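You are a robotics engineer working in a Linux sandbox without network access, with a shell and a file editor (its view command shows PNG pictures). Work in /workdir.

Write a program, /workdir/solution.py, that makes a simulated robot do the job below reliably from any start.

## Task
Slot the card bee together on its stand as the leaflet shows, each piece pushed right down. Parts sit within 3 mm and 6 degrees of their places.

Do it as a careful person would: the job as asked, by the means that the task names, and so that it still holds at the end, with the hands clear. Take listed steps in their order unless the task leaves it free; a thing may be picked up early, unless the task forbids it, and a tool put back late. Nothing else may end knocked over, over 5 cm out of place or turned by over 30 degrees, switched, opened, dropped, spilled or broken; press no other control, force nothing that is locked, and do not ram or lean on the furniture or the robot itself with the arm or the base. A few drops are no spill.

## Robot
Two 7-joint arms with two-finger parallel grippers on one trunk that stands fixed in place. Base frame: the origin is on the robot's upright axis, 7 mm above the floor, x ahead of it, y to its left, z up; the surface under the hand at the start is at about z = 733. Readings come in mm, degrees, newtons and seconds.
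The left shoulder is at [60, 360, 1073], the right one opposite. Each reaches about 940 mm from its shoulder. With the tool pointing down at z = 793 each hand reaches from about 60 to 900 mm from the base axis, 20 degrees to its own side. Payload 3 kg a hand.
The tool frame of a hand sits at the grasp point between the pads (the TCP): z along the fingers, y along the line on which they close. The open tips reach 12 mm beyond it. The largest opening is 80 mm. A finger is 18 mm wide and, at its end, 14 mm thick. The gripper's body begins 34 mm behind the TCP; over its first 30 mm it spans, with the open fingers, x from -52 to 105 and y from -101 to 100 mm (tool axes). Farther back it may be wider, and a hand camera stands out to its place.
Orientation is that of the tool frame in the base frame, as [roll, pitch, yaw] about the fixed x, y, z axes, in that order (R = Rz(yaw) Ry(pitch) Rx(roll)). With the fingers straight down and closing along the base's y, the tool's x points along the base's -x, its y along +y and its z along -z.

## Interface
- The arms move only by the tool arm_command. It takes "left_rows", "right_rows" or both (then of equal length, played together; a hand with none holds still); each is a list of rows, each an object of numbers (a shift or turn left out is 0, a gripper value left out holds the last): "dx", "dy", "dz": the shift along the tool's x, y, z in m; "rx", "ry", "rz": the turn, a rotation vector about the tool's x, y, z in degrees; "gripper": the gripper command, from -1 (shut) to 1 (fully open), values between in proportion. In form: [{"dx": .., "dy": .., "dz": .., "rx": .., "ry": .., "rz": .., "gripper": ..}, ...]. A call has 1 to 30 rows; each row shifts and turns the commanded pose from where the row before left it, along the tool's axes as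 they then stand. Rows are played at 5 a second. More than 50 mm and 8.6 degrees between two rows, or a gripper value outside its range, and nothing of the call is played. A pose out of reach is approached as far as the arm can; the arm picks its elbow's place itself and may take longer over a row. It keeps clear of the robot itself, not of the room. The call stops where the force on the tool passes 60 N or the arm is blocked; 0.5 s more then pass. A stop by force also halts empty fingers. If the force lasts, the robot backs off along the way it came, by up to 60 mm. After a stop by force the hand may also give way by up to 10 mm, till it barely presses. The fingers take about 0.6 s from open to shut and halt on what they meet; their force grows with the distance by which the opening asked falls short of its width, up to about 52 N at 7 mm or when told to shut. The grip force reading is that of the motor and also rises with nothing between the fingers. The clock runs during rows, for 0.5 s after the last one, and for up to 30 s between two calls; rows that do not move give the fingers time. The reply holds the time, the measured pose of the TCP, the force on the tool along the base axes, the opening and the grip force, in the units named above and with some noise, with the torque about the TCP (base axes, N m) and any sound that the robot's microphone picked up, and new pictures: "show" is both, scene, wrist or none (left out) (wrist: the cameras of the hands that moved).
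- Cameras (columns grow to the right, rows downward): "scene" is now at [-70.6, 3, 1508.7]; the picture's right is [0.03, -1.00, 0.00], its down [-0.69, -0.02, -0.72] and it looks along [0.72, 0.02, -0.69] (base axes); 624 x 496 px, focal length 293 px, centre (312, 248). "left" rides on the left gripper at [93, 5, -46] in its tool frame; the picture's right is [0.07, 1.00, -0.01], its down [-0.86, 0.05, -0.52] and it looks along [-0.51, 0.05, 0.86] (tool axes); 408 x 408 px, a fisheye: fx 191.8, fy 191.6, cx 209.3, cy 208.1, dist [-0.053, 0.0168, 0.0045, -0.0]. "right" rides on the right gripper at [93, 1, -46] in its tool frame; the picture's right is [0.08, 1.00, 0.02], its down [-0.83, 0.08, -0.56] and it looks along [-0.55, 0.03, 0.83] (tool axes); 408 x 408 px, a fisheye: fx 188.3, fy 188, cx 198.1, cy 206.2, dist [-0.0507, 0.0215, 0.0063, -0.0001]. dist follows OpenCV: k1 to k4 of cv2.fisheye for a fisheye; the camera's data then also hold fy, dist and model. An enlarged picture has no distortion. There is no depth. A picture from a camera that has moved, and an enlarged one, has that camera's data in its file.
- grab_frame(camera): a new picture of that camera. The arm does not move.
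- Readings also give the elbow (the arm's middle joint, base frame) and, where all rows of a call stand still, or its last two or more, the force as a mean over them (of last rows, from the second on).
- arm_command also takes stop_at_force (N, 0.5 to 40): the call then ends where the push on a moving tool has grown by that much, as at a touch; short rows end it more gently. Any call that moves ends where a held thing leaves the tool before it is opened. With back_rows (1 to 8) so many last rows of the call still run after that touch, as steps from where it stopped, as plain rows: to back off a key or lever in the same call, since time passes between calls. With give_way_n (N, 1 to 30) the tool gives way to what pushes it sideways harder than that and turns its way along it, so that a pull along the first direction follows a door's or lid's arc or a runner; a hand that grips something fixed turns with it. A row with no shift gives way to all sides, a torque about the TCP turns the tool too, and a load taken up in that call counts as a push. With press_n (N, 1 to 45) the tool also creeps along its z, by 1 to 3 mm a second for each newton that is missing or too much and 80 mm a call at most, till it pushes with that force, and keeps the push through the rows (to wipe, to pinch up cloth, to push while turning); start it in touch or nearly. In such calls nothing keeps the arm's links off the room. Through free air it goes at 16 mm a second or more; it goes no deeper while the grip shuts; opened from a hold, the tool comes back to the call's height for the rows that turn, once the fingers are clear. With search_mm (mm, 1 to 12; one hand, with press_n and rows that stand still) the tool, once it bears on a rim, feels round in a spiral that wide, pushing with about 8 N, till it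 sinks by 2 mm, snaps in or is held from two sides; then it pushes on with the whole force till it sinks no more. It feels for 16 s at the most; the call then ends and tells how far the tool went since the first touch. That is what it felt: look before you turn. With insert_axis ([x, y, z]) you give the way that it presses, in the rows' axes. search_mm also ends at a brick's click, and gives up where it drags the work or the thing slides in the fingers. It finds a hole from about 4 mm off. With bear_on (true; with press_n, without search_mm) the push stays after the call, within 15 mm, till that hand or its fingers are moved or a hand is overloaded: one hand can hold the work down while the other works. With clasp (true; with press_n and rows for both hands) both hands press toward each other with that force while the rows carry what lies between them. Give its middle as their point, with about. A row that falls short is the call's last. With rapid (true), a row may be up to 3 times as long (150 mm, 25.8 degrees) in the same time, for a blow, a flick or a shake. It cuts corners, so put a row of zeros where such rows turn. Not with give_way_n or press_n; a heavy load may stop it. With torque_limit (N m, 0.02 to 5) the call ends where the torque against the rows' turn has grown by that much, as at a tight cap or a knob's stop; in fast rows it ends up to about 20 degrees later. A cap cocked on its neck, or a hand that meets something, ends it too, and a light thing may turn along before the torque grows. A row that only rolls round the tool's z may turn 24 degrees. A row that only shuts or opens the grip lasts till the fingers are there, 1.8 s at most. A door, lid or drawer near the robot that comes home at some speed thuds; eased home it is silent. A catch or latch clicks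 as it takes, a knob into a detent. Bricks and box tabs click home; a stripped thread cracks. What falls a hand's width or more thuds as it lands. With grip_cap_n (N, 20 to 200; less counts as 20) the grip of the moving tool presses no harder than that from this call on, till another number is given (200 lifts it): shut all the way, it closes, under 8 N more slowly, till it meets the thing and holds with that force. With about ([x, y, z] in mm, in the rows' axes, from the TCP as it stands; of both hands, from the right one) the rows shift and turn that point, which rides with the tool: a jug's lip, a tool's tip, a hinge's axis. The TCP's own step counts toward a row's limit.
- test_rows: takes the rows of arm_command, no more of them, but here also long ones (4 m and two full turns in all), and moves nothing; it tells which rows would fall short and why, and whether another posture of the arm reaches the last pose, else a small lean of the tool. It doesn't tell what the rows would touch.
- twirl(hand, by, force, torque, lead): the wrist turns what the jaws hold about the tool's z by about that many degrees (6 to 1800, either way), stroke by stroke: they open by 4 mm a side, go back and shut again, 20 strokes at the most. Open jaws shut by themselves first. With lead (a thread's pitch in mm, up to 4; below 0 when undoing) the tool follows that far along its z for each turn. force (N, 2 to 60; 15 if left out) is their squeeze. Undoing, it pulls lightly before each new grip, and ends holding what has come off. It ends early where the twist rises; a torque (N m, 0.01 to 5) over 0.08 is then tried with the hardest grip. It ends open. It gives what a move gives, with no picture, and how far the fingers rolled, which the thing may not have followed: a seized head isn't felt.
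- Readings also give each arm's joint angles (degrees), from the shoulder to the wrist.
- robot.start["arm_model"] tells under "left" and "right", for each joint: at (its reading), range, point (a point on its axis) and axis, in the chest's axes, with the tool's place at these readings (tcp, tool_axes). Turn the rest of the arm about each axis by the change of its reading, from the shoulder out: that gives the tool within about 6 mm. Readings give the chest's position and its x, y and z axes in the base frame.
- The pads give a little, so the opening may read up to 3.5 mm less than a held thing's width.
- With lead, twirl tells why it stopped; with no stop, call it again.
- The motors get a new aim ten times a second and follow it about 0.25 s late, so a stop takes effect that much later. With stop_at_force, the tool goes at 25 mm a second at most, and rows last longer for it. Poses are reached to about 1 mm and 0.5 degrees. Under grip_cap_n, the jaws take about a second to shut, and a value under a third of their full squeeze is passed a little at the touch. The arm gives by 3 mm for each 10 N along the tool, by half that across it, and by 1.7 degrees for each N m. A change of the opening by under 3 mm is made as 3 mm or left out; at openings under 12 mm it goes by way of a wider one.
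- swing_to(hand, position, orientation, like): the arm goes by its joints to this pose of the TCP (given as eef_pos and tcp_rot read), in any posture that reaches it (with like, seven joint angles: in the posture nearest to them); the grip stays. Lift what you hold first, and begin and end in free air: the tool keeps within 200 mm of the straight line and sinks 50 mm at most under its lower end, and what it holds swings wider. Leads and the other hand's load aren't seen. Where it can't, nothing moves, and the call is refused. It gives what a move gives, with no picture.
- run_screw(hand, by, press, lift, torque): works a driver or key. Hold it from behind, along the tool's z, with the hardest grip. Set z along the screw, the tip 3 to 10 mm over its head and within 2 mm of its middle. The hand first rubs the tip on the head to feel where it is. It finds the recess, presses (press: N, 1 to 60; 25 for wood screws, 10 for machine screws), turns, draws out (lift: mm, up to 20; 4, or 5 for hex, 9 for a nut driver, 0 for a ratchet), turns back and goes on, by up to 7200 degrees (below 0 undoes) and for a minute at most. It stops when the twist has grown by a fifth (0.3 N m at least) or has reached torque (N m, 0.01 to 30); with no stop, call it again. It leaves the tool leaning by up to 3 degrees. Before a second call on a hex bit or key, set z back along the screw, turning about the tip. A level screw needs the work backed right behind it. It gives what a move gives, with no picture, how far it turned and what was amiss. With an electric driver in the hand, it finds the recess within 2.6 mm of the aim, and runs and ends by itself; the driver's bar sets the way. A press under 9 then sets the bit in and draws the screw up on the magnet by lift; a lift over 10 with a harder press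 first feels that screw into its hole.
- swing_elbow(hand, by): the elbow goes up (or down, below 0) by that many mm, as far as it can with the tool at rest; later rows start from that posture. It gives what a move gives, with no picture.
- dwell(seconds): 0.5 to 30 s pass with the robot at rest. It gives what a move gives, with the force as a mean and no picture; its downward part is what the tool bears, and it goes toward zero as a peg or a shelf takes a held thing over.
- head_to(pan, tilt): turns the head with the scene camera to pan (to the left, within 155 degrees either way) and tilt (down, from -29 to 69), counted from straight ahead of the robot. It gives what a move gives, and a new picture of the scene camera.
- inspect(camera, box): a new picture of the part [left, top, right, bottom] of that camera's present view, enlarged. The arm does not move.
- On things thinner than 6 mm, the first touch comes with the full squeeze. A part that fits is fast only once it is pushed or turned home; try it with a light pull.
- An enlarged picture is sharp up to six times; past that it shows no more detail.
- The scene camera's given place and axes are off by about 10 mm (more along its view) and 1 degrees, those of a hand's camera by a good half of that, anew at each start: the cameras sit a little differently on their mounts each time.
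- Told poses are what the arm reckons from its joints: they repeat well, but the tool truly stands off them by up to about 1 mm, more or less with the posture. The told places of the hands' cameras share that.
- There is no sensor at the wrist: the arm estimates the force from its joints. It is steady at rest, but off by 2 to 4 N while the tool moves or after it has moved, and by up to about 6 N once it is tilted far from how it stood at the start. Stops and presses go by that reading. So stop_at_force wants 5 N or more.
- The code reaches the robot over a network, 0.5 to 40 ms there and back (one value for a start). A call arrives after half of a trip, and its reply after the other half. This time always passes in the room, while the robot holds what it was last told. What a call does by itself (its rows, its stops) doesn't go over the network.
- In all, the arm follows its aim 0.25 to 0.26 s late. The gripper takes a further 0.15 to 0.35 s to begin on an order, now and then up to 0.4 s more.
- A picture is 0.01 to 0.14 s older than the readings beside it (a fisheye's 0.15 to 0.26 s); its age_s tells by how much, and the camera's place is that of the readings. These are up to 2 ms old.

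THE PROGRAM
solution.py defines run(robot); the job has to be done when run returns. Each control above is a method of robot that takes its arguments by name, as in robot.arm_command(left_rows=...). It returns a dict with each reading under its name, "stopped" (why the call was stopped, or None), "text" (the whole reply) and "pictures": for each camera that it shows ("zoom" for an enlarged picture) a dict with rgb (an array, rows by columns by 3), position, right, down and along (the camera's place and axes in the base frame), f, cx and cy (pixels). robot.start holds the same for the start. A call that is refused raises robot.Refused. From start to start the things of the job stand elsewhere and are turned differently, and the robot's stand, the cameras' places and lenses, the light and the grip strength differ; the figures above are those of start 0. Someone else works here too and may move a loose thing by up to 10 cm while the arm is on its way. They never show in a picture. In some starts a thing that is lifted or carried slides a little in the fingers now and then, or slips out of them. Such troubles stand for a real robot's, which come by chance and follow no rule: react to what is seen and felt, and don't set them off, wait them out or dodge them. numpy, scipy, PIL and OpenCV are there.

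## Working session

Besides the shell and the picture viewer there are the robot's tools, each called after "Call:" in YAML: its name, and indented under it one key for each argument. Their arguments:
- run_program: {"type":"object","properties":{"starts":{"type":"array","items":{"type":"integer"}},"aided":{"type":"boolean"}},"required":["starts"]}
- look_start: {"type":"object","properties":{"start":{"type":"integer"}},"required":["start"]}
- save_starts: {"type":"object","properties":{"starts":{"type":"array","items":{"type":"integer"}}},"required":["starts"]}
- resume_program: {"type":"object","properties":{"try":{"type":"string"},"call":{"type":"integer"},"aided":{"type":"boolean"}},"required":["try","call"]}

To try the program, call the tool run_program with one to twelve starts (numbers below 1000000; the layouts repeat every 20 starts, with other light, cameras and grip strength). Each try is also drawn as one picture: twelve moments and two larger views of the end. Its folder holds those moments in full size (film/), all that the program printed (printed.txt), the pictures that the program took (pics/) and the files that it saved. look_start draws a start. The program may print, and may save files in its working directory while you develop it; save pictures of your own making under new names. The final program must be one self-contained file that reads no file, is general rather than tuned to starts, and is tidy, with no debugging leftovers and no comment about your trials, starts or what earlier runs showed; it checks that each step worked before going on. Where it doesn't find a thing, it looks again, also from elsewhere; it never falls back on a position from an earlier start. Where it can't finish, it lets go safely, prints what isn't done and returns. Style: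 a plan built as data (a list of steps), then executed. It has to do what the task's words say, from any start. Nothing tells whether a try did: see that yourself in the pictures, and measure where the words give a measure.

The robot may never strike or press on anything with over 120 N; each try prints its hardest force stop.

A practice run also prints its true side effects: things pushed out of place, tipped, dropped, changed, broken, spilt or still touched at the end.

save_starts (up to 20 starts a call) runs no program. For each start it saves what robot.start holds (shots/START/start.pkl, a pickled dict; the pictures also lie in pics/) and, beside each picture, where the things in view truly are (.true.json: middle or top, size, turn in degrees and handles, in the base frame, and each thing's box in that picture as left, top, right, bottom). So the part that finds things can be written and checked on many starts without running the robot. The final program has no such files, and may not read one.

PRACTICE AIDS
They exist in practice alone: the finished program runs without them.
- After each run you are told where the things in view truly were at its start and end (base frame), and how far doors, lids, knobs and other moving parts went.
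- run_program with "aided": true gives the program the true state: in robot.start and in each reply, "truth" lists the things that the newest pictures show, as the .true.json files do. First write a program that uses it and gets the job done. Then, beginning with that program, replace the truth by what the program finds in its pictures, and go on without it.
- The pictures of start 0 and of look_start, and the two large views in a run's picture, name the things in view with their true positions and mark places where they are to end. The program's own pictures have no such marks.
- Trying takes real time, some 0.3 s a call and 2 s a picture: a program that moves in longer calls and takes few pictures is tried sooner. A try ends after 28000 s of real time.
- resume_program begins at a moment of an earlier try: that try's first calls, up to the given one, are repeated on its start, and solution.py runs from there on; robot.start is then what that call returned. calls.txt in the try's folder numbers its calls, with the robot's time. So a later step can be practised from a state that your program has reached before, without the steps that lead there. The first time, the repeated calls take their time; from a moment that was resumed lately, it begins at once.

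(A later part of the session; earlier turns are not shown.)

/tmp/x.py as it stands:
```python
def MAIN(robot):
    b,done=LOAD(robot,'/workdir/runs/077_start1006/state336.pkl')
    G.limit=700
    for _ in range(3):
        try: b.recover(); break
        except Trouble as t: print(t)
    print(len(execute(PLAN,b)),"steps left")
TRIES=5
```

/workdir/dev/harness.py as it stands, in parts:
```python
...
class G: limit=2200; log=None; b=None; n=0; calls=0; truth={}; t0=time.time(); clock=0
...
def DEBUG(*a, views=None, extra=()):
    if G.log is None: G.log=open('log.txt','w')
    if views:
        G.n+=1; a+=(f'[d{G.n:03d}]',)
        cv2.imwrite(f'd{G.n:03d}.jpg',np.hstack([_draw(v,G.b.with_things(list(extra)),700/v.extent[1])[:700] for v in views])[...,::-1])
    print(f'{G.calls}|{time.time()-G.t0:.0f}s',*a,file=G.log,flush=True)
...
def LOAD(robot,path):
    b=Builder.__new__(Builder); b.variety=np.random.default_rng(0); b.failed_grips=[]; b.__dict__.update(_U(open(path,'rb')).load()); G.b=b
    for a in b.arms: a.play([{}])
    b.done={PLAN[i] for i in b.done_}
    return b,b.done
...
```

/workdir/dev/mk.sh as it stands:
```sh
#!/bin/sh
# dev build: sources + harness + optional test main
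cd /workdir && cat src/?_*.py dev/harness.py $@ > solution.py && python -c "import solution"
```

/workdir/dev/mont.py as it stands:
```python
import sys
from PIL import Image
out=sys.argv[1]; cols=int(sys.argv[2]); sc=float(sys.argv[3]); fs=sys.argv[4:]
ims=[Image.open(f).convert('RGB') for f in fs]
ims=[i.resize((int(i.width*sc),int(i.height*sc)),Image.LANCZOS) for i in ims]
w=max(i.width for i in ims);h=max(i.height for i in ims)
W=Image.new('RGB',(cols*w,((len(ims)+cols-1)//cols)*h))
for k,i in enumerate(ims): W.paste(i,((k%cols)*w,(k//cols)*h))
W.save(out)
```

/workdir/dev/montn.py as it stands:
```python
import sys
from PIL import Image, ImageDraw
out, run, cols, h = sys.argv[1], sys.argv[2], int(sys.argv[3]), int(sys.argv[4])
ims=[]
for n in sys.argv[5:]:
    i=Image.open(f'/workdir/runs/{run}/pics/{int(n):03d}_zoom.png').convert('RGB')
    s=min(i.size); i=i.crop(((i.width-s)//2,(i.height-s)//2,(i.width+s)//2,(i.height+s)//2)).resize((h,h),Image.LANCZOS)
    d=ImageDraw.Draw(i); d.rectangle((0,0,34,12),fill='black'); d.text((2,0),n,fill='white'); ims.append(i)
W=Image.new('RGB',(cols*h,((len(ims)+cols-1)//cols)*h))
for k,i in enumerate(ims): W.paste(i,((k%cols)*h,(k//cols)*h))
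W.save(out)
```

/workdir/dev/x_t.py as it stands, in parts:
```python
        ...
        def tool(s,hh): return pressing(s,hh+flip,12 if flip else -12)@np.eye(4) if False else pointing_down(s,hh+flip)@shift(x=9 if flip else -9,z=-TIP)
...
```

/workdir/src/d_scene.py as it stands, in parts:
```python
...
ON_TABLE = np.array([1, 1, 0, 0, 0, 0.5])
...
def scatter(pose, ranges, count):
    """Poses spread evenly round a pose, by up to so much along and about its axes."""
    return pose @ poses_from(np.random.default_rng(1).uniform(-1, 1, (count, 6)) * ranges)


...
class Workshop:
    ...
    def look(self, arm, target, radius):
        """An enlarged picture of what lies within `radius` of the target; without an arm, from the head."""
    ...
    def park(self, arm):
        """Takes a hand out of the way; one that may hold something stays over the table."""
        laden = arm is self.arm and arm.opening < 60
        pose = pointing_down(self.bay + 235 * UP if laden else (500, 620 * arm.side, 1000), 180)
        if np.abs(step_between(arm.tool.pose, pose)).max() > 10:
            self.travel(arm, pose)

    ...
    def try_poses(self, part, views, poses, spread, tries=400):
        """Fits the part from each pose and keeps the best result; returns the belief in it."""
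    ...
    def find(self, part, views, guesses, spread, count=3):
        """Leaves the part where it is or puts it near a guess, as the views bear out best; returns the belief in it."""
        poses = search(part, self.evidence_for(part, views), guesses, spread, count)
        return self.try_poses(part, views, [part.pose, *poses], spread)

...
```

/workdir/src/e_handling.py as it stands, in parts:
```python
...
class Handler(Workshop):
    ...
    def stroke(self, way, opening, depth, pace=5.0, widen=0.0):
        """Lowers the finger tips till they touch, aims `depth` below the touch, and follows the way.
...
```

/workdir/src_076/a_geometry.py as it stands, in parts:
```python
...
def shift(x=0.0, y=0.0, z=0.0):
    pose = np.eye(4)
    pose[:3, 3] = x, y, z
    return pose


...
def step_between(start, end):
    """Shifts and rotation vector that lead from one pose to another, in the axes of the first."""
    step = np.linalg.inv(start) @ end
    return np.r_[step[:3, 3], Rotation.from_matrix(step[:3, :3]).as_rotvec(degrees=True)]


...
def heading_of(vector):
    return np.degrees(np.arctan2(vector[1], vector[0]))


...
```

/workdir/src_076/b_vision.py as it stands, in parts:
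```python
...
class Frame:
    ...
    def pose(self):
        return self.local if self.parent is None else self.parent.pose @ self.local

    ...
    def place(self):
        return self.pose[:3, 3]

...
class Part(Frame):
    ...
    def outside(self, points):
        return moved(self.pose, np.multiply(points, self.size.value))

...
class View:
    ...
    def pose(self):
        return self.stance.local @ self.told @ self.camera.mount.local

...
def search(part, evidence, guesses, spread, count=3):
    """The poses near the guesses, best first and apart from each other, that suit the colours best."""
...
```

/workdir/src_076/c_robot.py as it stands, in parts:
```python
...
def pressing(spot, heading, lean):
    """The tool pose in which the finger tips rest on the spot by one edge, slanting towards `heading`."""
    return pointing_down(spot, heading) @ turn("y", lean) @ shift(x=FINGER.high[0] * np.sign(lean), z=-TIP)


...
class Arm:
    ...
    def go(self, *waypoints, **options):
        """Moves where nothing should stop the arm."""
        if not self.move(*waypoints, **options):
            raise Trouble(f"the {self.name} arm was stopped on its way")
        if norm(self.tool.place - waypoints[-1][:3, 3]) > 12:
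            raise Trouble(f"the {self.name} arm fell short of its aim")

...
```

```bash
cd /workdir && for r in 059_start908 060_start919; do python - <<E
import glob,re,subprocess
ns=sorted(int(re.search(r'(\d+)_zoom',f).group(1)) for f in glob.glob('runs/$r/pics/*_zoom.png'))
print(ns[-20:]); print(ns[14:36])
subprocess.run(['python','dev/montn.py','tmp/e_$r.png','$r','10','150',*map(str,ns[14:34]+ns[-20:])])
E
tail -95 runs/$r/calls.txt | awk '{printf "%s:%.1f%s ", $1, $2-p, ($4=="arm_command"?"":"("$4")"); p=$2} END{print ""}'; done; python dev/mont.py tmp/m5.png 1 1 tmp/e_059_start908.png tmp/e_060_start919.png; sed -n 160,180p runs/079_start1006/calls.txt; wc -l runs/079_start1006/calls.txt
```

```text
[1149, 1157, 1159, 1161, 1164, 1166, 1177, 1178, 1192, 1193, 1196, 1199, 1213, 1214, 1218, 1221, 1226, 1229, 1232, 1233]
[47, 73, 74, 78, 81, 90, 100, 104, 109, 113, 120, 123, 125, 128, 130, 144, 145, 158, 159, 162, 165, 168]
1083:1850.0 1084:2.9 1085:1.1 1086:0.7 1087:0.1(inspect) 1088:1.9 1089:0.7 1090:0.0(inspect) 1091:2.7 1092:0.7 1093:1.1 1094:1.1 1095:1.5 1096:0.7 1097:0.0(inspect) 1098:6.7 1099:0.0(inspect) 1100:0.8 1101:0.1(inspect) 1102:1.3 1103:3.3 1104:0.0(inspect) 1105:0.9 1106:0.0(inspect) 1107:1.3 1108:1.9 1109:1.1 1110:0.8 1111:0.7 1112:0.9 1113:1.1 1114:1.9 1115:1.5 1116:0.7 1117:0.0(inspect) 1118:0.2(inspect) 1119:3.8 1120:0.9 1121:1.4 1122:2.9 1123:1.3 1124:1.9 1125:3.8 1126:1.7 1127:2.1 1128:1.5 1129:3.9 1130:2.6(swing_to) 1131:0.9 1132:0.0(inspect) 1133:1.6(inspect) 1134:4.7 1135:1.7 1136:0.0(inspect) 1137:3.0 1138:0.9 1139:0.0(inspect) 1140:4.1 1141:1.6 1142:4.5 1143:2.0(swing_to) 1144:1.3 1145:2.0 1146:3.9 1147:6.1 1148:1.9 1149:1.5 1150:4.8 1151:0.9 1152:0.0(inspect) 1153:0.4(inspect) 1154:4.2 1155:2.5(swing_to) 1156:0.9 1157:0.0(inspect) 1158:2.9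 1159:0.9 1160:0.0(inspect) 1161:3.6 1162:0.9 1163:3.6 1164:0.9 1165:0.0(inspect) 1166:5.2 1167:0.9 1168:0.0(inspect) 1169:2.7 1170:0.9 1171:0.0(inspect) 1172:0.1(inspect) 1173:2.5 1174:2.8 1175:0.9 1176:5.6 1177:1.7 
[1027, 1029, 1041, 1042, 1055, 1056, 1059, 1062, 1074, 1075, 1078, 1082, 1095, 1096, 1099, 1102, 1107, 1110, 1113, 1114]
[47, 74, 75, 78, 82, 90, 101, 104, 110, 113, 120, 122, 124, 127, 130, 144, 145, 156, 157, 162, 165, 169]
966:1528.0 967:0.0(inspect) 968:1.3 969:3.4 970:0.0(inspect) 971:0.9 972:0.0(inspect) 973:1.5 974:1.9 975:1.3 976:0.8 977:0.7 978:1.2 979:1.1 980:1.9 981:1.6 982:0.7 983:0.1(inspect) 984:0.2(inspect) 985:3.8 986:1.0 987:1.7 988:2.9 989:1.5 990:2.0 991:4.2 992:4.2 993:2.1 994:1.7 995:3.8 996:0.9 997:0.0(inspect) 998:1.6(inspect) 999:4.0 1000:0.9 1001:0.1(inspect) 1002:2.9 1003:0.9 1004:0.0(inspect) 1005:3.4 1006:0.9 1007:4.3 1008:1.4 1009:2.2 1010:3.9 1011:2.8 1012:2.1 1013:1.5 1014:4.0 1015:0.9 1016:0.0(inspect) 1017:1.6(inspect) 1018:3.6 1019:0.9 1020:0.0(inspect) 1021:3.2 1022:0.9 1023:0.0(inspect) 1024:3.2 1025:0.9 1026:4.4 1027:2.1(swing_to) 1028:1.4 1029:1.9 1030:4.1 1031:2.4 1032:2.1 1033:1.5 1034:4.0 1035:0.9 1036:0.0(inspect) 1037:1.6(inspect) 1038:4.1 1039:1.0 1040:0.0(inspect) 1041:2.9 1042:0.9 1043:0.1(inspect) 1044:3.1 1045:0.9 1046:3.5 1047:0.9 1048:0.0(inspect) 1049:4.8 1050:0.9 1051:0.0(inspect) 1052:2.8 1053:0.9 1054:0.0(inspect) 1055:0.2(inspect) 1056:2.5 1057:2.8 1058:0.9 1059:4.6 1060:0.9 
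160 312.8 s inspect
161 314.4 s arm_command
162 316.1 s arm_command
163 319.0 s arm_command
164 319.7 s arm_command
165 320.6 s arm_command
166 322.0 s arm_command
167 323.9 s arm_command
168 326.2 s arm_command
169 327.6 s arm_command
170 327.7 s inspect
171 327.8 s inspect
172 330.2 s arm_command
173 333.1 s arm_command
174 334.2 s arm_command
175 334.9 s arm_command
176 334.9 s inspect
177 337.0 s arm_command
178 337.7 s arm_command
179 337.7 s inspect
180 340.6 s arm_command
862 runs/079_start1006/calls.txt
```

View /workdir/tmp/m5.png

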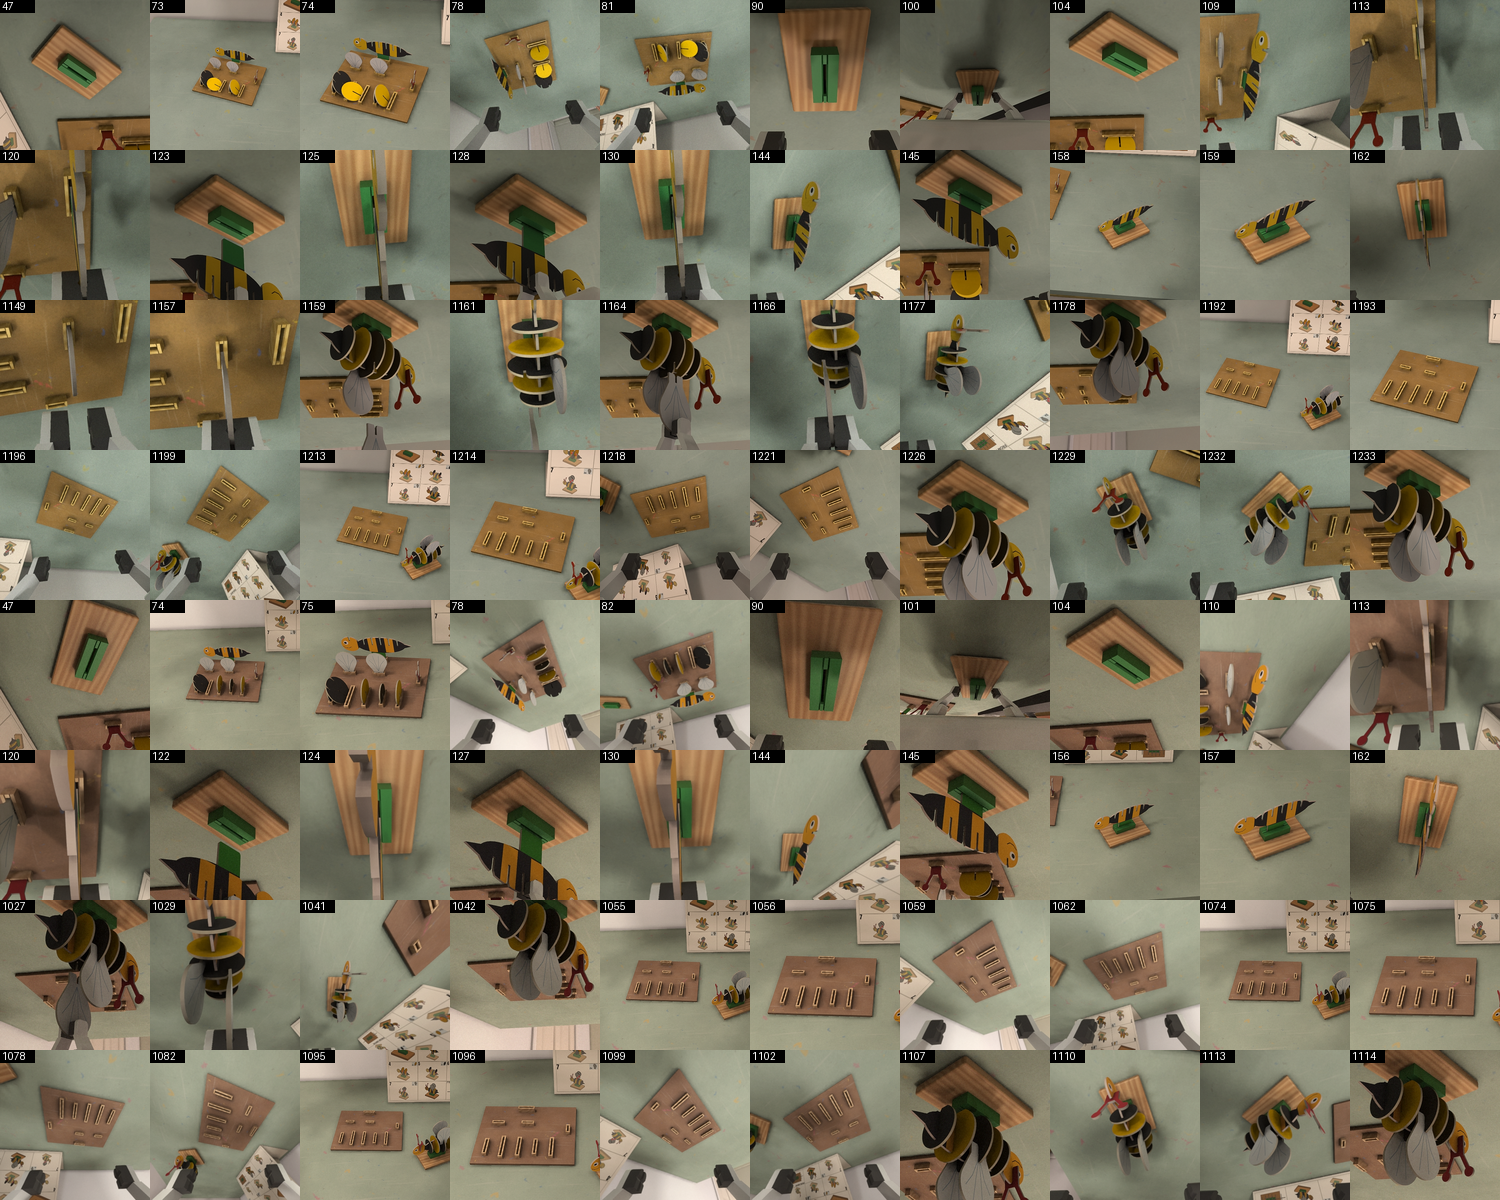

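```bash
cd /workdir && ls runs/079_start1006/*.pkl && cat > dev/x_back.py <<'E'
def MAIN(robot):
    b,done=LOAD(robot,'/workdir/runs/079_start1006/state164.pkl')
    G.limit=1500
    b.park(b.helper)
    home=b.rack.place.copy()
    for pace,depth in SETS:
        for goal in (home+(30,-120,0),home):
            slide=goal-b.rack.place
            press=pressing(b.rack.outside((52,-114,8)),heading_of(-b.rack.pose[:,1]),-10)
            DEBUG('SET',pace,depth,slide)
            before=b.rack.place.copy()
            b.stroke([press,shift(*slide)@press],76,depth,pace)
            got=(b.arm.tool.pose@shift(z=100))[:3,3]-press[:3,3]
            b.rack.local=shift(*got[:2])@b.rack.local
            b.arm.go(shift(60,0,60)@b.arm.tool.pose)
            view=b.look(b.arm,b.rack.place,200)
            guess=b.rack.pose
            bel=b.try_poses(b.rack,[view],[guess],8*ON_TABLE)
            if bel<0.6: bel=b.find(b.rack,[view],scatter(guess,(140,140,0,0,0,30),20000),8*ON_TABLE,2)
            DEBUG('GOT',got,'slip',step_between(guess,b.rack.pose)[[0,1,5]],round(bel,2))
            if bel<0.5: return
E
(cat dev/x_back.py; echo "SETS=[(5,5.5),(2,5.5),(5,2.5),(2,2.5)]*5") > /tmp/x.py; sh dev/mk.sh /tmp/x.py && echo built
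```

```text
runs/079_start1006/start.pkl
runs/079_start1006/state124.pkl
runs/079_start1006/state164.pkl
runs/079_start1006/state211.pkl
runs/079_start1006/state221.pkl
runs/079_start1006/state226.pkl
runs/079_start1006/state36.pkl
runs/079_start1006/state78.pkl
runs/079_start1006/state85.pkl
built
```

Call:
resume_program:
  try: "079_start1006"
  call: 800

```text
start 1006: the program ran to its end; ended at 2525 s after 497 calls; force stops 16, the hardest at 60 N; side effects: none; picture: runs/080_start1006/film.png
truly, at the start (base frame, mm): bee stand middle [757.0, -151.0, 753.0], turned -99.0 degrees; card bee body middle [847.0, 178.0, 789.0], turned -79.0 degrees; small black card disc middle [661.0, 232.0, 770.0], turned 105.0 degrees; yellow card disc middle [684.0, 144.0, 776.0], turned 105.0 degrees; large black card disc middle [664.0, 198.0, 780.0], turned 109.0 degrees; yellow card disc middle [707.0, 57.0, 776.0], turned 105.0 degrees; small black card disc middle [695.0, 100.0, 770.0], turned 105.0 degrees; card wing middle [760.0, 237.0, 786.0], turned -75.0 degrees; card wing middle [782.0, 154.0, 786.0], turned -75.0 degrees; card feeler piece middle [787.0, 33.0, 776.0], turned -75.0 degrees; bee parts rack middle [748.0, 145.0, 749.0], turned -75.0 degrees
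truly, at the end (base frame, mm): bee stand middle [600.0, -70.0, 753.0], turned -65.0 degrees; card bee body middle [600.0, -69.0, 795.0], turned -65.0 degrees; small black card disc middle [585.0, -38.0, 814.0], turned 115.0 degrees; yellow card disc middle [595.0, -60.0, 814.0], turned 115.0 degrees; large black card disc middle [605.0, -81.0, 815.0], turned 118.0 degrees; yellow card disc middle [615.0, -103.0, 814.0], turned 115.0 degrees; small black card disc middle [625.0, -125.0, 814.0], turned 115.0 degrees; card wing middle [620.0, -73.0, 862.0], turned -63.0 degrees; card wing middle [590.0, -89.0, 862.0], turned -63.0 degrees; card feeler piece middle [568.0, -1.0, 843.0], turned 117.0 degrees; bee parts rack middle [725.0, 296.0, 749.0], turned -81.0 degrees
```

```bash
cd /workdir && cat > dev/t_back.py <<'E'
import re,sys,collections
rows=[];cur=None
for l in open(f'/workdir/runs/{sys.argv[1]}/log.txt'):
    l=l.split(' ',1)[1].strip()
    if l.startswith('SET'): cur=[l[4:].split('[')[0], 'right' if float(l.split('[')[1].split()[1])<0 else 'left ','']
    elif "'stop_at_force': 6" in l and 'passed its' not in l: pass
    elif l.startswith('!') and cur:
        cur[2]+=('60N' if 'passed its' in l else 'soft')+' row '+re.search(r'row (\d+)',l).group(1)+' '
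    elif l.startswith('stroke'): cur.append(l.split(' 76 ')[1])
    elif l.startswith('GOT'): cur.append(l[4:]); rows.append(cur)
for r in sorted(rows,key=lambda r:r[:2]): print(re.sub(' +',' ',' | '.join(r)))
E
python dev/t_back.py 080_start1006
```

```text
2 2.5 | left | 60N row 16 | -0.6 [-1.1 -0.5 -2.5] [-1.3 -4.3 6.5] | [-13.6 77.1 4.4] slip [20.4 -0.2 -7.4] 0.86
2 2.5 | left | | -0.7 [ 0.6 -1. -2.1] [-1.9 -3.1 5.1] | [-24.4 76.4 4.3] slip [41.6 7.5 -2.9] 0.87
2 2.5 | left | 60N row 17 | -0.3 [ 0.3 -2.1 -2.1] [-2.3 -6.2 4.7] | [-25.4 89.9 4.3] slip [63.2 7. -3.6] 0.86
2 2.5 | left | 60N row 3 | -0.6 [ -2.7 -40.6 -2.5] [-1.2 -1.1 0.2] | [-0.7 -0.1 6.8] slip [-0.4 1.1 -0. ] 0.87
2 2.5 | left | | -0.5 [-0.7 -0.1 -2.3] [-1.2 -4.7 5.8] | [-15.7 54. 5. ] slip [19. 5.9 -5.4] 0.85
2 2.5 | right | 60N row 17 | -0.6 [-0.3 1.3 -2.3] [-3.6 1.8 6.8] | [ 24.5 -67.9 4.7] slip [-46.5 2.9 1.7] 0.84
2 2.5 | right | 60N row 17 | -0.6 [-1.2 -0.2 -2.4] [-0.9 -1. 5.3] | [ 8.4 -48.8 4.1] slip [-44.2 1. 0.7] 0.86
2 2.5 | right | | -0.7 [-1.3 1.6 -2.4] [-2.9 3.1 8.8] | [ 25. -110.7 3.7] slip [-29.9 2.4 1.3] 0.86
2 2.5 | right | | -0.6 [-0.3 0.3 -2. ] [-1.9 3.7 8.4] | [ 22.9 -109.4 3.4] slip [-82.9 -2.6 4.6] 0.82
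2 2.5 | right | | -0.2 [ 0.6 0.2 -1.8] [-3.7 1.9 9.9] | [ 16.7 -81. 3.8] slip [-68. 0.4 2.1] 0.82
2 5.5 | left | 60N row 17 | -0.2 [-1.3 -3.2 -4.8] [-2.4 -5.8 9.3] | [-13.7 51.7 4.4] slip [ 4.6 1. -0.4] 0.88
2 5.5 | left | | -0.5 [-1.2 -2.9 -4.8] [-0.7 -5.5 8.7] | [-27.2 104.4 3.7] slip [26.3 10.2 -9.3] 0.88
2 5.5 | left | | -0.7 [-2.7 -3.4 -5.1] [-0.3 -3.5 11.1] | [-15.1 49.7 4.5] slip [ 9.6 1.3 -0.6] 0.86
2 5.5 | left | 60N row 3 | -0.7 [ -8.8 -117.4 -3.9] [-2.6 -2. 1.9] | [ 0.4 0.9 10.2] slip [ 0.8 -0.6 0. ] 0.85
2 5.5 | left | | -0.7 [-0.9 -2.9 -5.5] [ 2. -4.2 11.9] | [-31.7 115.3 3.8] slip [ 7. 1.6 -0.3] 0.86
2 5.5 | right | | -0.8 [-2. 1.7 -5. ] [-4.4 4.3 12.9] | [ 24.8 -110.3 3.7] slip [-70.2 -3.4 5.9] 0.84
2 5.5 | right | 60N row 18 | -0.6 [-2.6 -1.5 -5. ] [-1.4 0.6 9.9] | [ 25.4 -114.7 4.5] slip [-16.4 2.2 0.5] 0.86
2 5.5 | right | | -0.8 [-1.7 1.9 -4.9] [-5.2 3.2 11. ] | [ 25.9 -110.3 4. ] slip [-71. -3.4 5.6] 0.85
2 5.5 | right | | -0.8 [-1.6 0.8 -5.5] [-2.4 3. 13.6] | [ 0.4 -7.7 3.3] slip [-6.4 2. 0.1] 0.85
2 5.5 | right | | -0.6 [-2.2 0.5 -5. ] [-5.3 3.2 12.2] | [ 29.3 -119.7 4. ] slip [-4.8 0.7 0.3] 0.85
5 2.5 | left | 60N row 1 | -0.5 [ 15.7 -51. -5.5] [-3.4 0.1 -0.2] | [-0.5 0.7 6.5] slip [0.6 0.5 0. ] 0.86
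5 2.5 | left | 60N row 12 | -0.5 [ -3.2 -61.4 -1.9] [-2.4 -0.3 0.2] | [-6.8 21.4 6.8] slip [13.5 4.8 -1. ] 0.86
5 2.5 | left | | -0.3 [-0.9 -1.5 -2.1] [-3.9 -3.1 7.1] | [-4.4 9.8 4.1] slip [ 9.9 2. -0. ] 0.86
5 2.5 | left | | -0.6 [-1. 0.2 -2.2] [-0.2 -3. 5.4] | [-30.8 114.6 3.7] slip [12.9 4.4 -1.6] 0.88
5 2.5 | left | 60N row 21 | -0.7 [ 1.8 -27. -3. ] [-1.8 -0.7 0.5] | [-16. 66.6 7.4] slip [14.6 3.4 -4.5] 0.86
5 2.5 | right | 60N row 11 | -0.6 [-0.9 0.8 -2.2] [-1.7 2.1 7.1] | [ 27.2 -115.8 0.3] slip [-70.2 -5.9 8.3] 0.85
5 2.5 | right | | -0.5 [-1.3 -0.7 -2.2] [-0.6 -1.4 5.4] | [ 12.4 -98.1 4.4] slip [-39.5 -2.2 2.8] 0.86
5 2.5 | right | 60N row 3 | -0.8 [ -0.5 113.5 -2.4] [-2. -0.2 1.8] | [-0.4 -0.4 6.3] slip [ 0.1 0.3 -0.1] 0.88
5 2.5 | right | | -0.6 [-1.1 -0.3 -2.4] [-1.3 -0.8 8.5] | [-0.2 -6. 3.8] slip [-5.2 1.3 -0. ] 0.84
5 2.5 | right | | -0.5 [-0.4 0. -2.5] [1.6 0.8 7.9] | [ 27.4 -113.5 3.3] slip [-28. -0.4 1.8] 0.85
5 5.5 | left | | -0.4 [-3. -0.8 -4.9] [-1.6 -0.6 9.4] | [-28.2 109.6 3.8] slip [10.7 1.9 -0.5] 0.89
5 5.5 | left | | -0.6 [-2.5 -1.3 -5.1] [ 0. -1.9 11.1] | [-29.8 117.3 3.4] slip [ 7.1 2.5 -0.1] 0.87
5 5.5 | left | | -0.6 [-3.1 -2.6 -4.8] [-0.8 -5.9 10.7] | [-29.7 119.9 4.5] slip [10.5 1.4 -0.5] 0.84
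5 5.5 | left | 60N row 4 | -0.6 [ -8.1 -115.7 -4.3] [-4.2 -2.4 2.6] | [ 0.2 -0.5 8.6] slip [-0.1 -0. 0.1] 0.85
5 5.5 | left | | -0.7 [-2.5 -1.6 -5.1] [-1.1 -2.2 11.4] | [-29.5 109.1 3.7] slip [1. 1.2 0.1] 0.88
5 5.5 | right | 60N row 17 | -0.4 [-2.6 0.6 -4.6] [-2.8 2. 10.9] | [ 29.6 -119.1 3.4] slip [-10.3 0.6 0.5] 0.85
5 5.5 | right | | -0.6 [-1.5 -1. -5.1] [-3.2 1.8 10.2] | [ 20.4 -101.4 3.6] slip [-2.6 0.7 0.1] 0.85
5 5.5 | right | | -0.5 [-1.5 0.1 -5.2] [-3. -0.4 10. ] | [ 14.6 -79.6 4.4] slip [-0.4 0.9 0.1] 0.86
5 5.5 | right | 60N row 17 | -0.3 [-1.3 -0.5 -4.9] [-2.6 -0.6 10.9] | [ 7.9 -60. 4.4] slip [-7.6 0.8 0.4] 0.86
5 5.5 | right | | -0.6 [-1.7 -0.2 -5.3] [-1.6 -0.3 10.5] | [ 16.1 -80.9 4.1] slip [-10.7 2.5 0.4] 0.86
```

```bash
cd /workdir && sed -i 's/for pace,depth in SETS:/for x,y,lean,pace,depth in SETS:/; s/outside((52,-114,8)),heading_of(-b.rack.pose\[:,1\]),-10)/outside((x,y,8)),heading_of(-b.rack.pose[:,1]),lean)/; s/DEBUG(.SET.,pace/DEBUG("SET",x,y,lean,pace/' dev/x_back.py && (cat dev/x_back.py; echo "SETS=[(52,-114,-10,5,5.5),(52,-104,-10,5,5.5),(0,-7,-10,5,5.5),(0,2,0,5,5.5)]*5") > /tmp/x.py; sh dev/mk.sh /tmp/x.py && grep -n "SET\|pressing" dev/x_back.py
```

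```text
6:    for x,y,lean,pace,depth in SETS:
9:            press=pressing(b.rack.outside((x,y,8)),heading_of(-b.rack.pose[:,1]),lean)
10:            DEBUG("SET",x,y,lean,pace,depth,slide)
```

Call:
resume_program:
  try: "079_start1006"
  call: 800

```text
start 1006: the program ran to its end; ended at 2527 s after 493 calls; force stops 7, the hardest at 60 N; side effects: none; picture: runs/081_start1006/film.png
truly, at the start (base frame, mm): bee stand middle [757.0, -151.0, 753.0], turned -99.0 degrees; card bee body middle [847.0, 178.0, 789.0], turned -79.0 degrees; small black card disc middle [661.0, 232.0, 770.0], turned 105.0 degrees; yellow card disc middle [684.0, 144.0, 776.0], turned 105.0 degrees; large black card disc middle [664.0, 198.0, 780.0], turned 109.0 degrees; yellow card disc middle [707.0, 57.0, 776.0], turned 105.0 degrees; small black card disc middle [695.0, 100.0, 770.0], turned 105.0 degrees; card wing middle [760.0, 237.0, 786.0], turned -75.0 degrees; card wing middle [782.0, 154.0, 786.0], turned -75.0 degrees; card feeler piece middle [787.0, 33.0, 776.0], turned -75.0 degrees; bee parts rack middle [748.0, 145.0, 749.0], turned -75.0 degrees
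truly, at the end (base frame, mm): bee stand middle [600.0, -70.0, 753.0], turned -65.0 degrees; card bee body middle [600.0, -69.0, 795.0], turned -65.0 degrees; small black card disc middle [585.0, -38.0, 814.0], turned 115.0 degrees; yellow card disc middle [595.0, -60.0, 814.0], turned 115.0 degrees; large black card disc middle [605.0, -81.0, 815.0], turned 118.0 degrees; yellow card disc middle [615.0, -103.0, 814.0], turned 115.0 degrees; small black card disc middle [625.0, -125.0, 814.0], turned 115.0 degrees; card wing middle [620.0, -73.0, 862.0], turned -63.0 degrees; card wing middle [590.0, -89.0, 862.0], turned -63.0 degrees; card feeler piece middle [568.0, -1.0, 843.0], turned 117.0 degrees; bee parts rack middle [714.0, 311.0, 749.0], turned -82.0 degrees
```

```bash
cd /workdir; python dev/t_back.py 081_start1006
```

```text
0 -7 -10 5 5.5 | left | | -0.6 [-1.4 -1. -5.1] [-0.7 -1.1 8.4] | [-30.3 99.7 4.6] slip [10.4 3.3 0.3] 0.89
0 -7 -10 5 5.5 | left | | -0.3 [-2.7 -2.5 -4.8] [-0.5 -3.7 8.3] | [-27.5 78.4 3.8] slip [26.8 6.8 0.3] 0.9
0 -7 -10 5 5.5 | left | | -0.6 [-2.5 -0.8 -5.1] [-2. -2.7 10.7] | [-28.5 99.7 3.9] slip [25.1 4.9 0.3] 0.88
0 -7 -10 5 5.5 | left | | -0.6 [-2.2 -2.8 -5.2] [ 0.2 -5.2 7.6] | [-29.5 100.2 5. ] slip [16.8 3.9 0.7] 0.88
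0 -7 -10 5 5.5 | left | | -0.4 [-2.1 -1.7 -5. ] [-1.3 -2.5 9. ] | [-30.8 108. 4.2] slip [18.9 4.3 0.1] 0.88
0 -7 -10 5 5.5 | right | | -0.6 [-2. -1.3 -4.7] [-3.1 -1.2 9.9] | [ 25.8 -111.4 3.1] slip [-19.9 2.2 -0.3] 0.92
0 -7 -10 5 5.5 | right | | -0.4 [-2.6 -1.6 -4.8] [-0.7 -0.8 10.6] | [ 25. -108.6 3. ] slip [-40.5 3.6 -0. ] 0.92
0 -7 -10 5 5.5 | right | | -0.6 [-0.6 0.9 -5.2] [-5.7 0.5 9.1] | [ 26.2 -111. 4.5] slip [-21. 1.8 -0.2] 0.91
0 -7 -10 5 5.5 | right | | -0.5 [-1.4 -0.4 -5.1] [-4.9 -0.6 11. ] | [ 26.7 -119.1 3.6] slip [-19.4 2.8 -0.3] 0.91
0 -7 -10 5 5.5 | right | 60N row 18 | -0.6 [-2.5 -1. -4.8] [-1.7 -1.6 10.5] | [ 30.1 -118.4 4.7] slip [-11.6 2.5 -0.2] 0.91
0 2 0 5 5.5 | left | | -0.5 [-1.6 -0.7 -5.6] [-1. -2.2 10.1] | [-31.6 120.5 4.1] slip [-0.5 1.7 0.7] 0.91
0 2 0 5 5.5 | left | | -0.4 [-1.8 -0.7 -5.3] [-2.2 -2.3 9.8] | [-30.5 120. 4.2] slip [1. 0.7 0.3] 0.9
0 2 0 5 5.5 | left | | -0.6 [-0.9 -1.4 -5.6] [-3.6 -1.2 8.8] | [-33.6 120.9 5.3] slip [1.7 1.9 0.2] 0.91
0 2 0 5 5.5 | left | | -0.5 [-1.3 0.5 -5.3] [-1.3 -2. 10.6] | [-32.2 117.5 4.2] slip [0.2 1.7 0.3] 0.91
0 2 0 5 5.5 | left | | -0.5 [-0.9 -1.4 -5.4] [ 1.9 -2.6 8.1] | [-32.4 119.6 5.1] slip [1. 0.6 0.2] 0.9
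0 2 0 5 5.5 | right | | -0.5 [-0.9 -0.4 -5.4] [-3.3 0.8 11. ] | [ 25.7 -109.6 3.6] slip [ 1.1 1.2 -0.1] 0.91
0 2 0 5 5.5 | right | | -0.5 [-1.5 1.3 -5.5] [-2.9 3.5 10.8] | [ 17.9 -93.7 3.4] slip [-0.4 1.9 -0.1] 0.92
0 2 0 5 5.5 | right | | -0.8 [-2.3 0.2 -5.6] [-2.9 -0.3 9.9] | [ 23. -96.5 4.1] slip [ 0.5 1.1 -0.1] 0.91
0 2 0 5 5.5 | right | | -0.5 [-1.9 2.2 -5.4] [-3.7 3.6 9.5] | [ 23.8 -103.2 3.9] slip [-3. 1.9 -0.2] 0.93
0 2 0 5 5.5 | right | | -0.5 [-1.5 0.4 -5.5] [-2.8 2.5 10.8] | [ 22.5 -101.7 3.8] slip [ 0.4 1.7 -0. ] 0.91
52 -104 -10 5 5.5 | left | | -0.6 [-2.5 0.4 -5. ] [-2.4 -1.3 11.5] | [-29.9 109.4 4.1] slip [ 9.5 3.2 -0.6] 0.85
52 -104 -10 5 5.5 | left | | -0.6 [-2.7 -3.5 -5. ] [ 1.3 -4.6 10.5] | [-11.1 33.5 4.8] slip [11.6 2.9 -1.9] 0.85
52 -104 -10 5 5.5 | left | | -0.7 [-2.2 -3.3 -5.2] [-0.2 -5.6 10.3] | [-28.2 112.8 4. ] slip [ 9.6 1.4 -0.6] 0.85
52 -104 -10 5 5.5 | left | | -0.1 [-2.7 -0.6 -4.5] [-1.4 -0.8 12.1] | [-27.9 109.8 3.7] slip [1.4 1.9 0.3] 0.85
52 -104 -10 5 5.5 | left | 60N row 18 | -0.1 [-1.5 -1.8 -4.8] [-5.8 -3.9 13.9] | [ 0.9 0.2 -1.4] slip [-0.2 -1. -0. ] 0.91
52 -104 -10 5 5.5 | right | | -0.7 [-2.9 -0.5 -5.3] [-2.1 -1.3 11. ] | [ 24.9 -107. 4.1] slip [-9.9 0. 1. ] 0.84
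52 -104 -10 5 5.5 | right | soft row 14 | -0.6 [ 2.6 82. -6.1] [-0.9 -0.9 0.6] | [ 9.3 -28.7 10. ] slip [-5.1 -1.2 1.4] 0.86
52 -104 -10 5 5.5 | right | | -0.5 [-2.1 0.1 -4.9] [-1.6 2. 11.1] | [ 28.5 -119.4 4.2] slip [-6.8 -0.5 0.3] 0.84
52 -104 -10 5 5.5 | right | | -0.7 [-2.9 0.9 -5.2] [-2.9 2.8 11.2] | [ 23.4 -106.6 4.4] slip [-10.6 -1.1 0.7] 0.84
52 -104 -10 5 5.5 | right | 60N row 16 60N row 2 | -0.7 [ 9.9 121.4 -7.6] [-0.6 -0.4 2.3] | [ 0.1 -0.1 8.9] slip [-0. -1.4 0. ] 0.86
52 -114 -10 5 5.5 | left | | -0.6 [-2.1 -1.4 -5. ] [-0.3 -1. 12.1] | [-28.6 113.9 3.9] slip [13. 4.1 -1.3] 0.85
52 -114 -10 5 5.5 | left | 60N row 17 | -0.6 [-2.3 -1.2 -5. ] [ 0. -2.6 8.3] | [-30.3 113.3 4.7] slip [11. 2.4 -0.9] 0.88
52 -114 -10 5 5.5 | left | 60N row 18 | -0.3 [-1.9 -0.5 -5. ] [-4.3 -1.7 12.5] | [-1. 1.1 4. ] slip [1. 1.5 0. ] 0.86
52 -114 -10 5 5.5 | left | | -0.7 [-2.5 -1.9 -5. ] [ 1.5 -4.6 8.2] | [-28.7 108.1 4. ] slip [14.8 5.4 -3.2] 0.88
52 -114 -10 5 5.5 | left | | 0.7 [-1.8 0.3 -4.1] [-0.4 -1.1 12.7] | [-28.7 113.3 3.5] slip [2.6 1.7 0. ] 0.86
52 -114 -10 5 5.5 | right | | -0.7 [-1.5 -0.1 -5. ] [-3.7 0.7 10.7] | [ 29.8 -120.1 4.2] slip [-6.5 -0.5 0.3] 0.87
52 -114 -10 5 5.5 | right | | -0.4 [-2.4 0.8 -5. ] [-5.5 0.7 11.7] | [ 29.2 -121.1 4.3] slip [-7.1 1.4 0.4] 0.86
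52 -114 -10 5 5.5 | right | 60N row 4 | -0.5 [ 9. 121.6 -7.2] [-2.6 -0.8 -1.3] | [-0. -0.7 9.8] slip [-0.7 -0. 0. ] 0.89
52 -114 -10 5 5.5 | right | | -0.6 [-1.4 -1.2 -5.2] [-2.7 -0.1 10.5] | [ 28.9 -118.1 4.2] slip [-11.3 0. 0.7] 0.86
52 -114 -10 5 5.5 | right | | -0.4 [-0.8 0.2 -5.2] [-6.2 4.2 11.2] | [ 29.3 -121.2 4.1] slip [-8.1 -0.6 0.3] 0.87
```

```bash
cd /workdir && (cat dev/x_back.py; echo "SETS=[(52,-119,0,5,5.5),(52,-114,-4,5,5.5),(52,-126,-10,5,5.5),(52,-126,-4,5,5.5),(52,-112,0,5,5.5)]*4") > /tmp/x.py; sh dev/mk.sh /tmp/x.py && echo ok
```

```text
ok
```

Call:
resume_program:
  try: "079_start1006"
  call: 800

```text
start 1006: the program ran to its end; ended at 2513 s after 510 calls; force stops 8, the hardest at 60 N; side effects: none; picture: runs/082_start1006/film.png
truly, at the start (base frame, mm): bee stand middle [757.0, -151.0, 753.0], turned -99.0 degrees; card bee body middle [847.0, 178.0, 789.0], turned -79.0 degrees; small black card disc middle [661.0, 232.0, 770.0], turned 105.0 degrees; yellow card disc middle [684.0, 144.0, 776.0], turned 105.0 degrees; large black card disc middle [664.0, 198.0, 780.0], turned 109.0 degrees; yellow card disc middle [707.0, 57.0, 776.0], turned 105.0 degrees; small black card disc middle [695.0, 100.0, 770.0], turned 105.0 degrees; card wing middle [760.0, 237.0, 786.0], turned -75.0 degrees; card wing middle [782.0, 154.0, 786.0], turned -75.0 degrees; card feeler piece middle [787.0, 33.0, 776.0], turned -75.0 degrees; bee parts rack middle [748.0, 145.0, 749.0], turned -75.0 degrees
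truly, at the end (base frame, mm): bee stand middle [600.0, -70.0, 753.0], turned -65.0 degrees; card bee body middle [600.0, -69.0, 795.0], turned -65.0 degrees; small black card disc middle [585.0, -38.0, 814.0], turned 115.0 degrees; yellow card disc middle [595.0, -60.0, 814.0], turned 115.0 degrees; large black card disc middle [605.0, -81.0, 815.0], turned 118.0 degrees; yellow card disc middle [615.0, -103.0, 814.0], turned 115.0 degrees; small black card disc middle [625.0, -125.0, 814.0], turned 115.0 degrees; card wing middle [620.0, -73.0, 862.0], turned -63.0 degrees; card wing middle [590.0, -89.0, 862.0], turned -63.0 degrees; card feeler piece middle [568.0, -1.0, 843.0], turned 117.0 degrees; bee parts rack middle [716.0, 313.0, 749.0], turned -83.0 degrees
```

```bash
cd /workdir; python dev/t_back.py 082_start1006
```

```text
52 -112 0 5 5.5 | left | | -0.3 [-1. -2.6 -5. ] [ 1.2 -4.8 7.1] | [-30.7 120.3 5. ] slip [ 2.7 0.9 -0.5] 0.88
52 -112 0 5 5.5 | left | | -0.5 [-2.4 -1.5 -5.6] [-3.2 -1. 11.1] | [-28.9 118.8 4. ] slip [ 0.6 1.6 -0.2] 0.87
52 -112 0 5 5.5 | left | | -0.6 [-1.1 -1.7 -5.4] [-0.7 -5.9 8.2] | [-31.6 121. 3.9] slip [ 1.7 0.6 -0.1] 0.87
52 -112 0 5 5.5 | left | | -0.5 [-1.7 0.2 -5.5] [-1.8 -0.6 8.5] | [-31.4 119.4 4.2] slip [-0.4 1.8 -0. ] 0.88
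52 -112 0 5 5.5 | right | | -0.4 [-0.7 -1. -5.3] [-3.7 -1.9 10.1] | [ 29.7 -117.9 4.7] slip [ 0.6 0.8 -0.1] 0.86
52 -112 0 5 5.5 | right | | -0.7 [-1. 1.5 -5.6] [-4. 2.6 13.7] | [ 28.7 -120. 4. ] slip [-0.7 -1. -0.1] 0.88
52 -112 0 5 5.5 | right | | -0.5 [-1.8 -1.1 -5.4] [-2.8 -0.8 10.9] | [ 30.9 -118.8 3.8] slip [-0.3 0.8 -0.1] 0.86
52 -112 0 5 5.5 | right | | -0.5 [-1.2 1.3 -5.5] [-3.9 3.5 13.4] | [ 29.9 -118.6 4.1] slip [-0.2 0.1 -0.3] 0.87
52 -114 -4 5 5.5 | left | 60N row 3 60N row 1 | -0.4 [ -10.5 -122.7 -5.3] [-2.5 -0.2 1.5] | [-0.6 -0.3 -1.5] slip [-0.2 0.6 -0. ] 0.85
52 -114 -4 5 5.5 | left | 60N row 16 | -0.6 [-2.5 -2.5 -5.2] [ 0.9 -5.2 9. ] | [-29.9 121.5 -0.5] slip [ 1.2 0.3 -0.1] 0.86
52 -114 -4 5 5.5 | left | 60N row 16 60N row 2 | -0.7 [ -12.3 -123.5 -4.7] [-2.5 0.4 -0.4] | [-0.1 -0.1 10. ] slip [-0.5 0.3 0. ] 0.86
52 -114 -4 5 5.5 | left | | -0.6 [-1.9 -2. -5.4] [-0.8 -2.6 11.4] | [-2.5 2.2 4.2] slip [ 1.8 0.9 -0.2] 0.86
52 -114 -4 5 5.5 | right | 60N row 19 | -0.4 [-0.9 -0.3 -5.2] [-0.4 -0.2 12.1] | [ 28.7 -119.3 -1. ] slip [-0.7 0.9 0.1] 0.86
52 -114 -4 5 5.5 | right | | 0.6 [-2.4 -1. -4.1] [-2.6 -0.4 10. ] | [ 29.7 -119.1 4.1] slip [1.3 0.7 0. ] 0.86
52 -114 -4 5 5.5 | right | 60N row 24 | -0.6 [-0.7 -0.1 -5.4] [-4. 1.1 12.4] | [ 28.5 -118. -0.5] slip [-0.1 1.4 0. ] 0.86
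52 -114 -4 5 5.5 | right | 60N row 3 | -0.6 [ 12. 122.5 -6.3] [-3. 0.7 2.4] | [-0. 0.6 9.6] slip [ 1.2 -0.4 0. ] 0.88
52 -119 0 5 5.5 | left | | -0.5 [-1.9 -1.8 -5.4] [ 0.8 -3.9 9.4] | [-29.4 121.1 4.8] slip [ 1.3 1.1 -0.3] 0.87
52 -119 0 5 5.5 | left | | -0.3 [-2.3 -3.4 -5.1] [ 1.4 -6.6 11. ] | [-31.5 119.4 4. ] slip [ 0.2 0.8 -0.1] 0.87
52 -119 0 5 5.5 | left | | -0.7 [-0.6 -3. -5.6] [ 0.2 -3.7 11.6] | [-31.5 120. 3.8] slip [ 2.4 1.1 -0.2] 0.87
52 -119 0 5 5.5 | left | | -0.5 [-1.8 -1.3 -5.2] [-2.1 -4.9 10.3] | [-29.5 120.3 4.2] slip [ 1.5 1.4 -0.4] 0.87
52 -119 0 5 5.5 | right | | -0.4 [-1.4 1.6 -5.2] [-3.4 4.2 11.7] | [ 29.9 -119.8 3.2] slip [ 0.8 -1.4 0.1] 0.87
52 -119 0 5 5.5 | right | | -0.6 [-2.8 -0.5 -5.4] [-1.2 0.6 10.8] | [ 29.3 -117.3 3.8] slip [ 0.4 1.2 -0.1] 0.86
52 -119 0 5 5.5 | right | | -0.6 [-1.8 -1.4 -5.4] [-1. -3.2 7.3] | [ 28. -119.6 4. ] slip [-0. 0.5 -0.1] 0.87
52 -119 0 5 5.5 | right | | -0.5 [-0.6 -1. -5.4] [-2.7 -0.1 8.4] | [ 29.3 -119.4 4.3] slip [0. 0. 0.] 0.86
52 -126 -10 5 5.5 | left | | -2.0 [-1.9 -2.2 -5. ] [-1.8 -5.7 10.4] | [-32.7 119.7 3.1] slip [2.3 2.1 0.1] 0.87
52 -126 -10 5 5.5 | left | | -2.0 [-3.3 -2.4 -5.3] [ 0.4 -5.1 9.5] | [-29.8 121.2 3. ] slip [1.4 0.4 0.1] 0.87
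52 -126 -10 5 5.5 | left | | -2.1 [-2.2 -2.8 -5.1] [ 0.1 -5.1 10.2] | [-31.9 119.3 3. ] slip [ 3.4 2.9 -0.2] 0.86
52 -126 -10 5 5.5 | left | | -2.0 [-2.9 -1.4 -5. ] [-0.6 -3.3 9.1] | [-32. 121.7 2.9] slip [ 1.8 1.8 -0. ] 0.87
52 -126 -10 5 5.5 | right | | -2.0 [-1.5 0.1 -4.9] [-5.2 2.8 14.3] | [-0.1 -1.3 1.8] slip [-0.6 1.7 0.1] 0.86
52 -126 -10 5 5.5 | right | | -2.2 [-1.9 -1.4 -5.2] [-3. 0.1 11.7] | [ 27.1 -119.9 2.5] slip [ 0.5 1.9 -0.1] 0.85
52 -126 -10 5 5.5 | right | | -2.1 [-1.4 0.3 -5.2] [-7.3 0.9 13.2] | [-0.6 -0.5 2.2] slip [-0.2 1.5 0. ] 0.85
52 -126 -10 5 5.5 | right | | -1.9 [-1.9 -1.5 -5.1] [-1.2 -1.6 11.2] | [ 29. -119.7 2.5] slip [1.2 2.7 0. ] 0.86
52 -126 -4 5 5.5 | left | | -1.1 [-1.7 -2.8 -5.6] [ 2.8 -3.7 10.5] | [-31. 120.2 3.1] slip [ 2.4 -0.3 -0.2] 0.86
52 -126 -4 5 5.5 | left | | -0.9 [-1.4 -0.3 -4.9] [-2.3 0.3 11.5] | [-30.8 118.8 3.8] slip [-0.4 1.7 0.1] 0.87
52 -126 -4 5 5.5 | left | | -0.8 [-2.7 -1.5 -5.2] [-0.7 -2.5 12.2] | [-31. 120.8 3.8] slip [ 2.3 -0.8 -0.3] 0.85
52 -126 -4 5 5.5 | left | | -1.0 [-2.1 -1.5 -5.4] [ 0. -2.9 8.6] | [-32.3 120.3 4.8] slip [ 0.9 0.2 -0.1] 0.89
52 -126 -4 5 5.5 | right | | -1.2 [-1. -0.3 -5.4] [-3.7 0.7 9.9] | [ 28.1 -117.2 4.2] slip [ 0.7 1.3 -0.1] 0.86
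52 -126 -4 5 5.5 | right | | -1.0 [-3.5 -1.2 -5.2] [-2.7 -0.1 10.4] | [ 28.7 -118.4 3.2] slip [-0.4 -0.1 0.5] 0.85
52 -126 -4 5 5.5 | right | | -0.9 [-2.4 -0.9 -5.2] [-3.7 1.1 10.9] | [ 28. -116.6 2.9] slip [0.5 0.7 0. ] 0.8
52 -126 -4 5 5.5 | right | | -1.2 [-2.6 -0.9 -5.4] [-2. -0.8 11.2] | [ 28.8 -118.8 3.2] slip [0.1 1.5 0.2] 0.86
```

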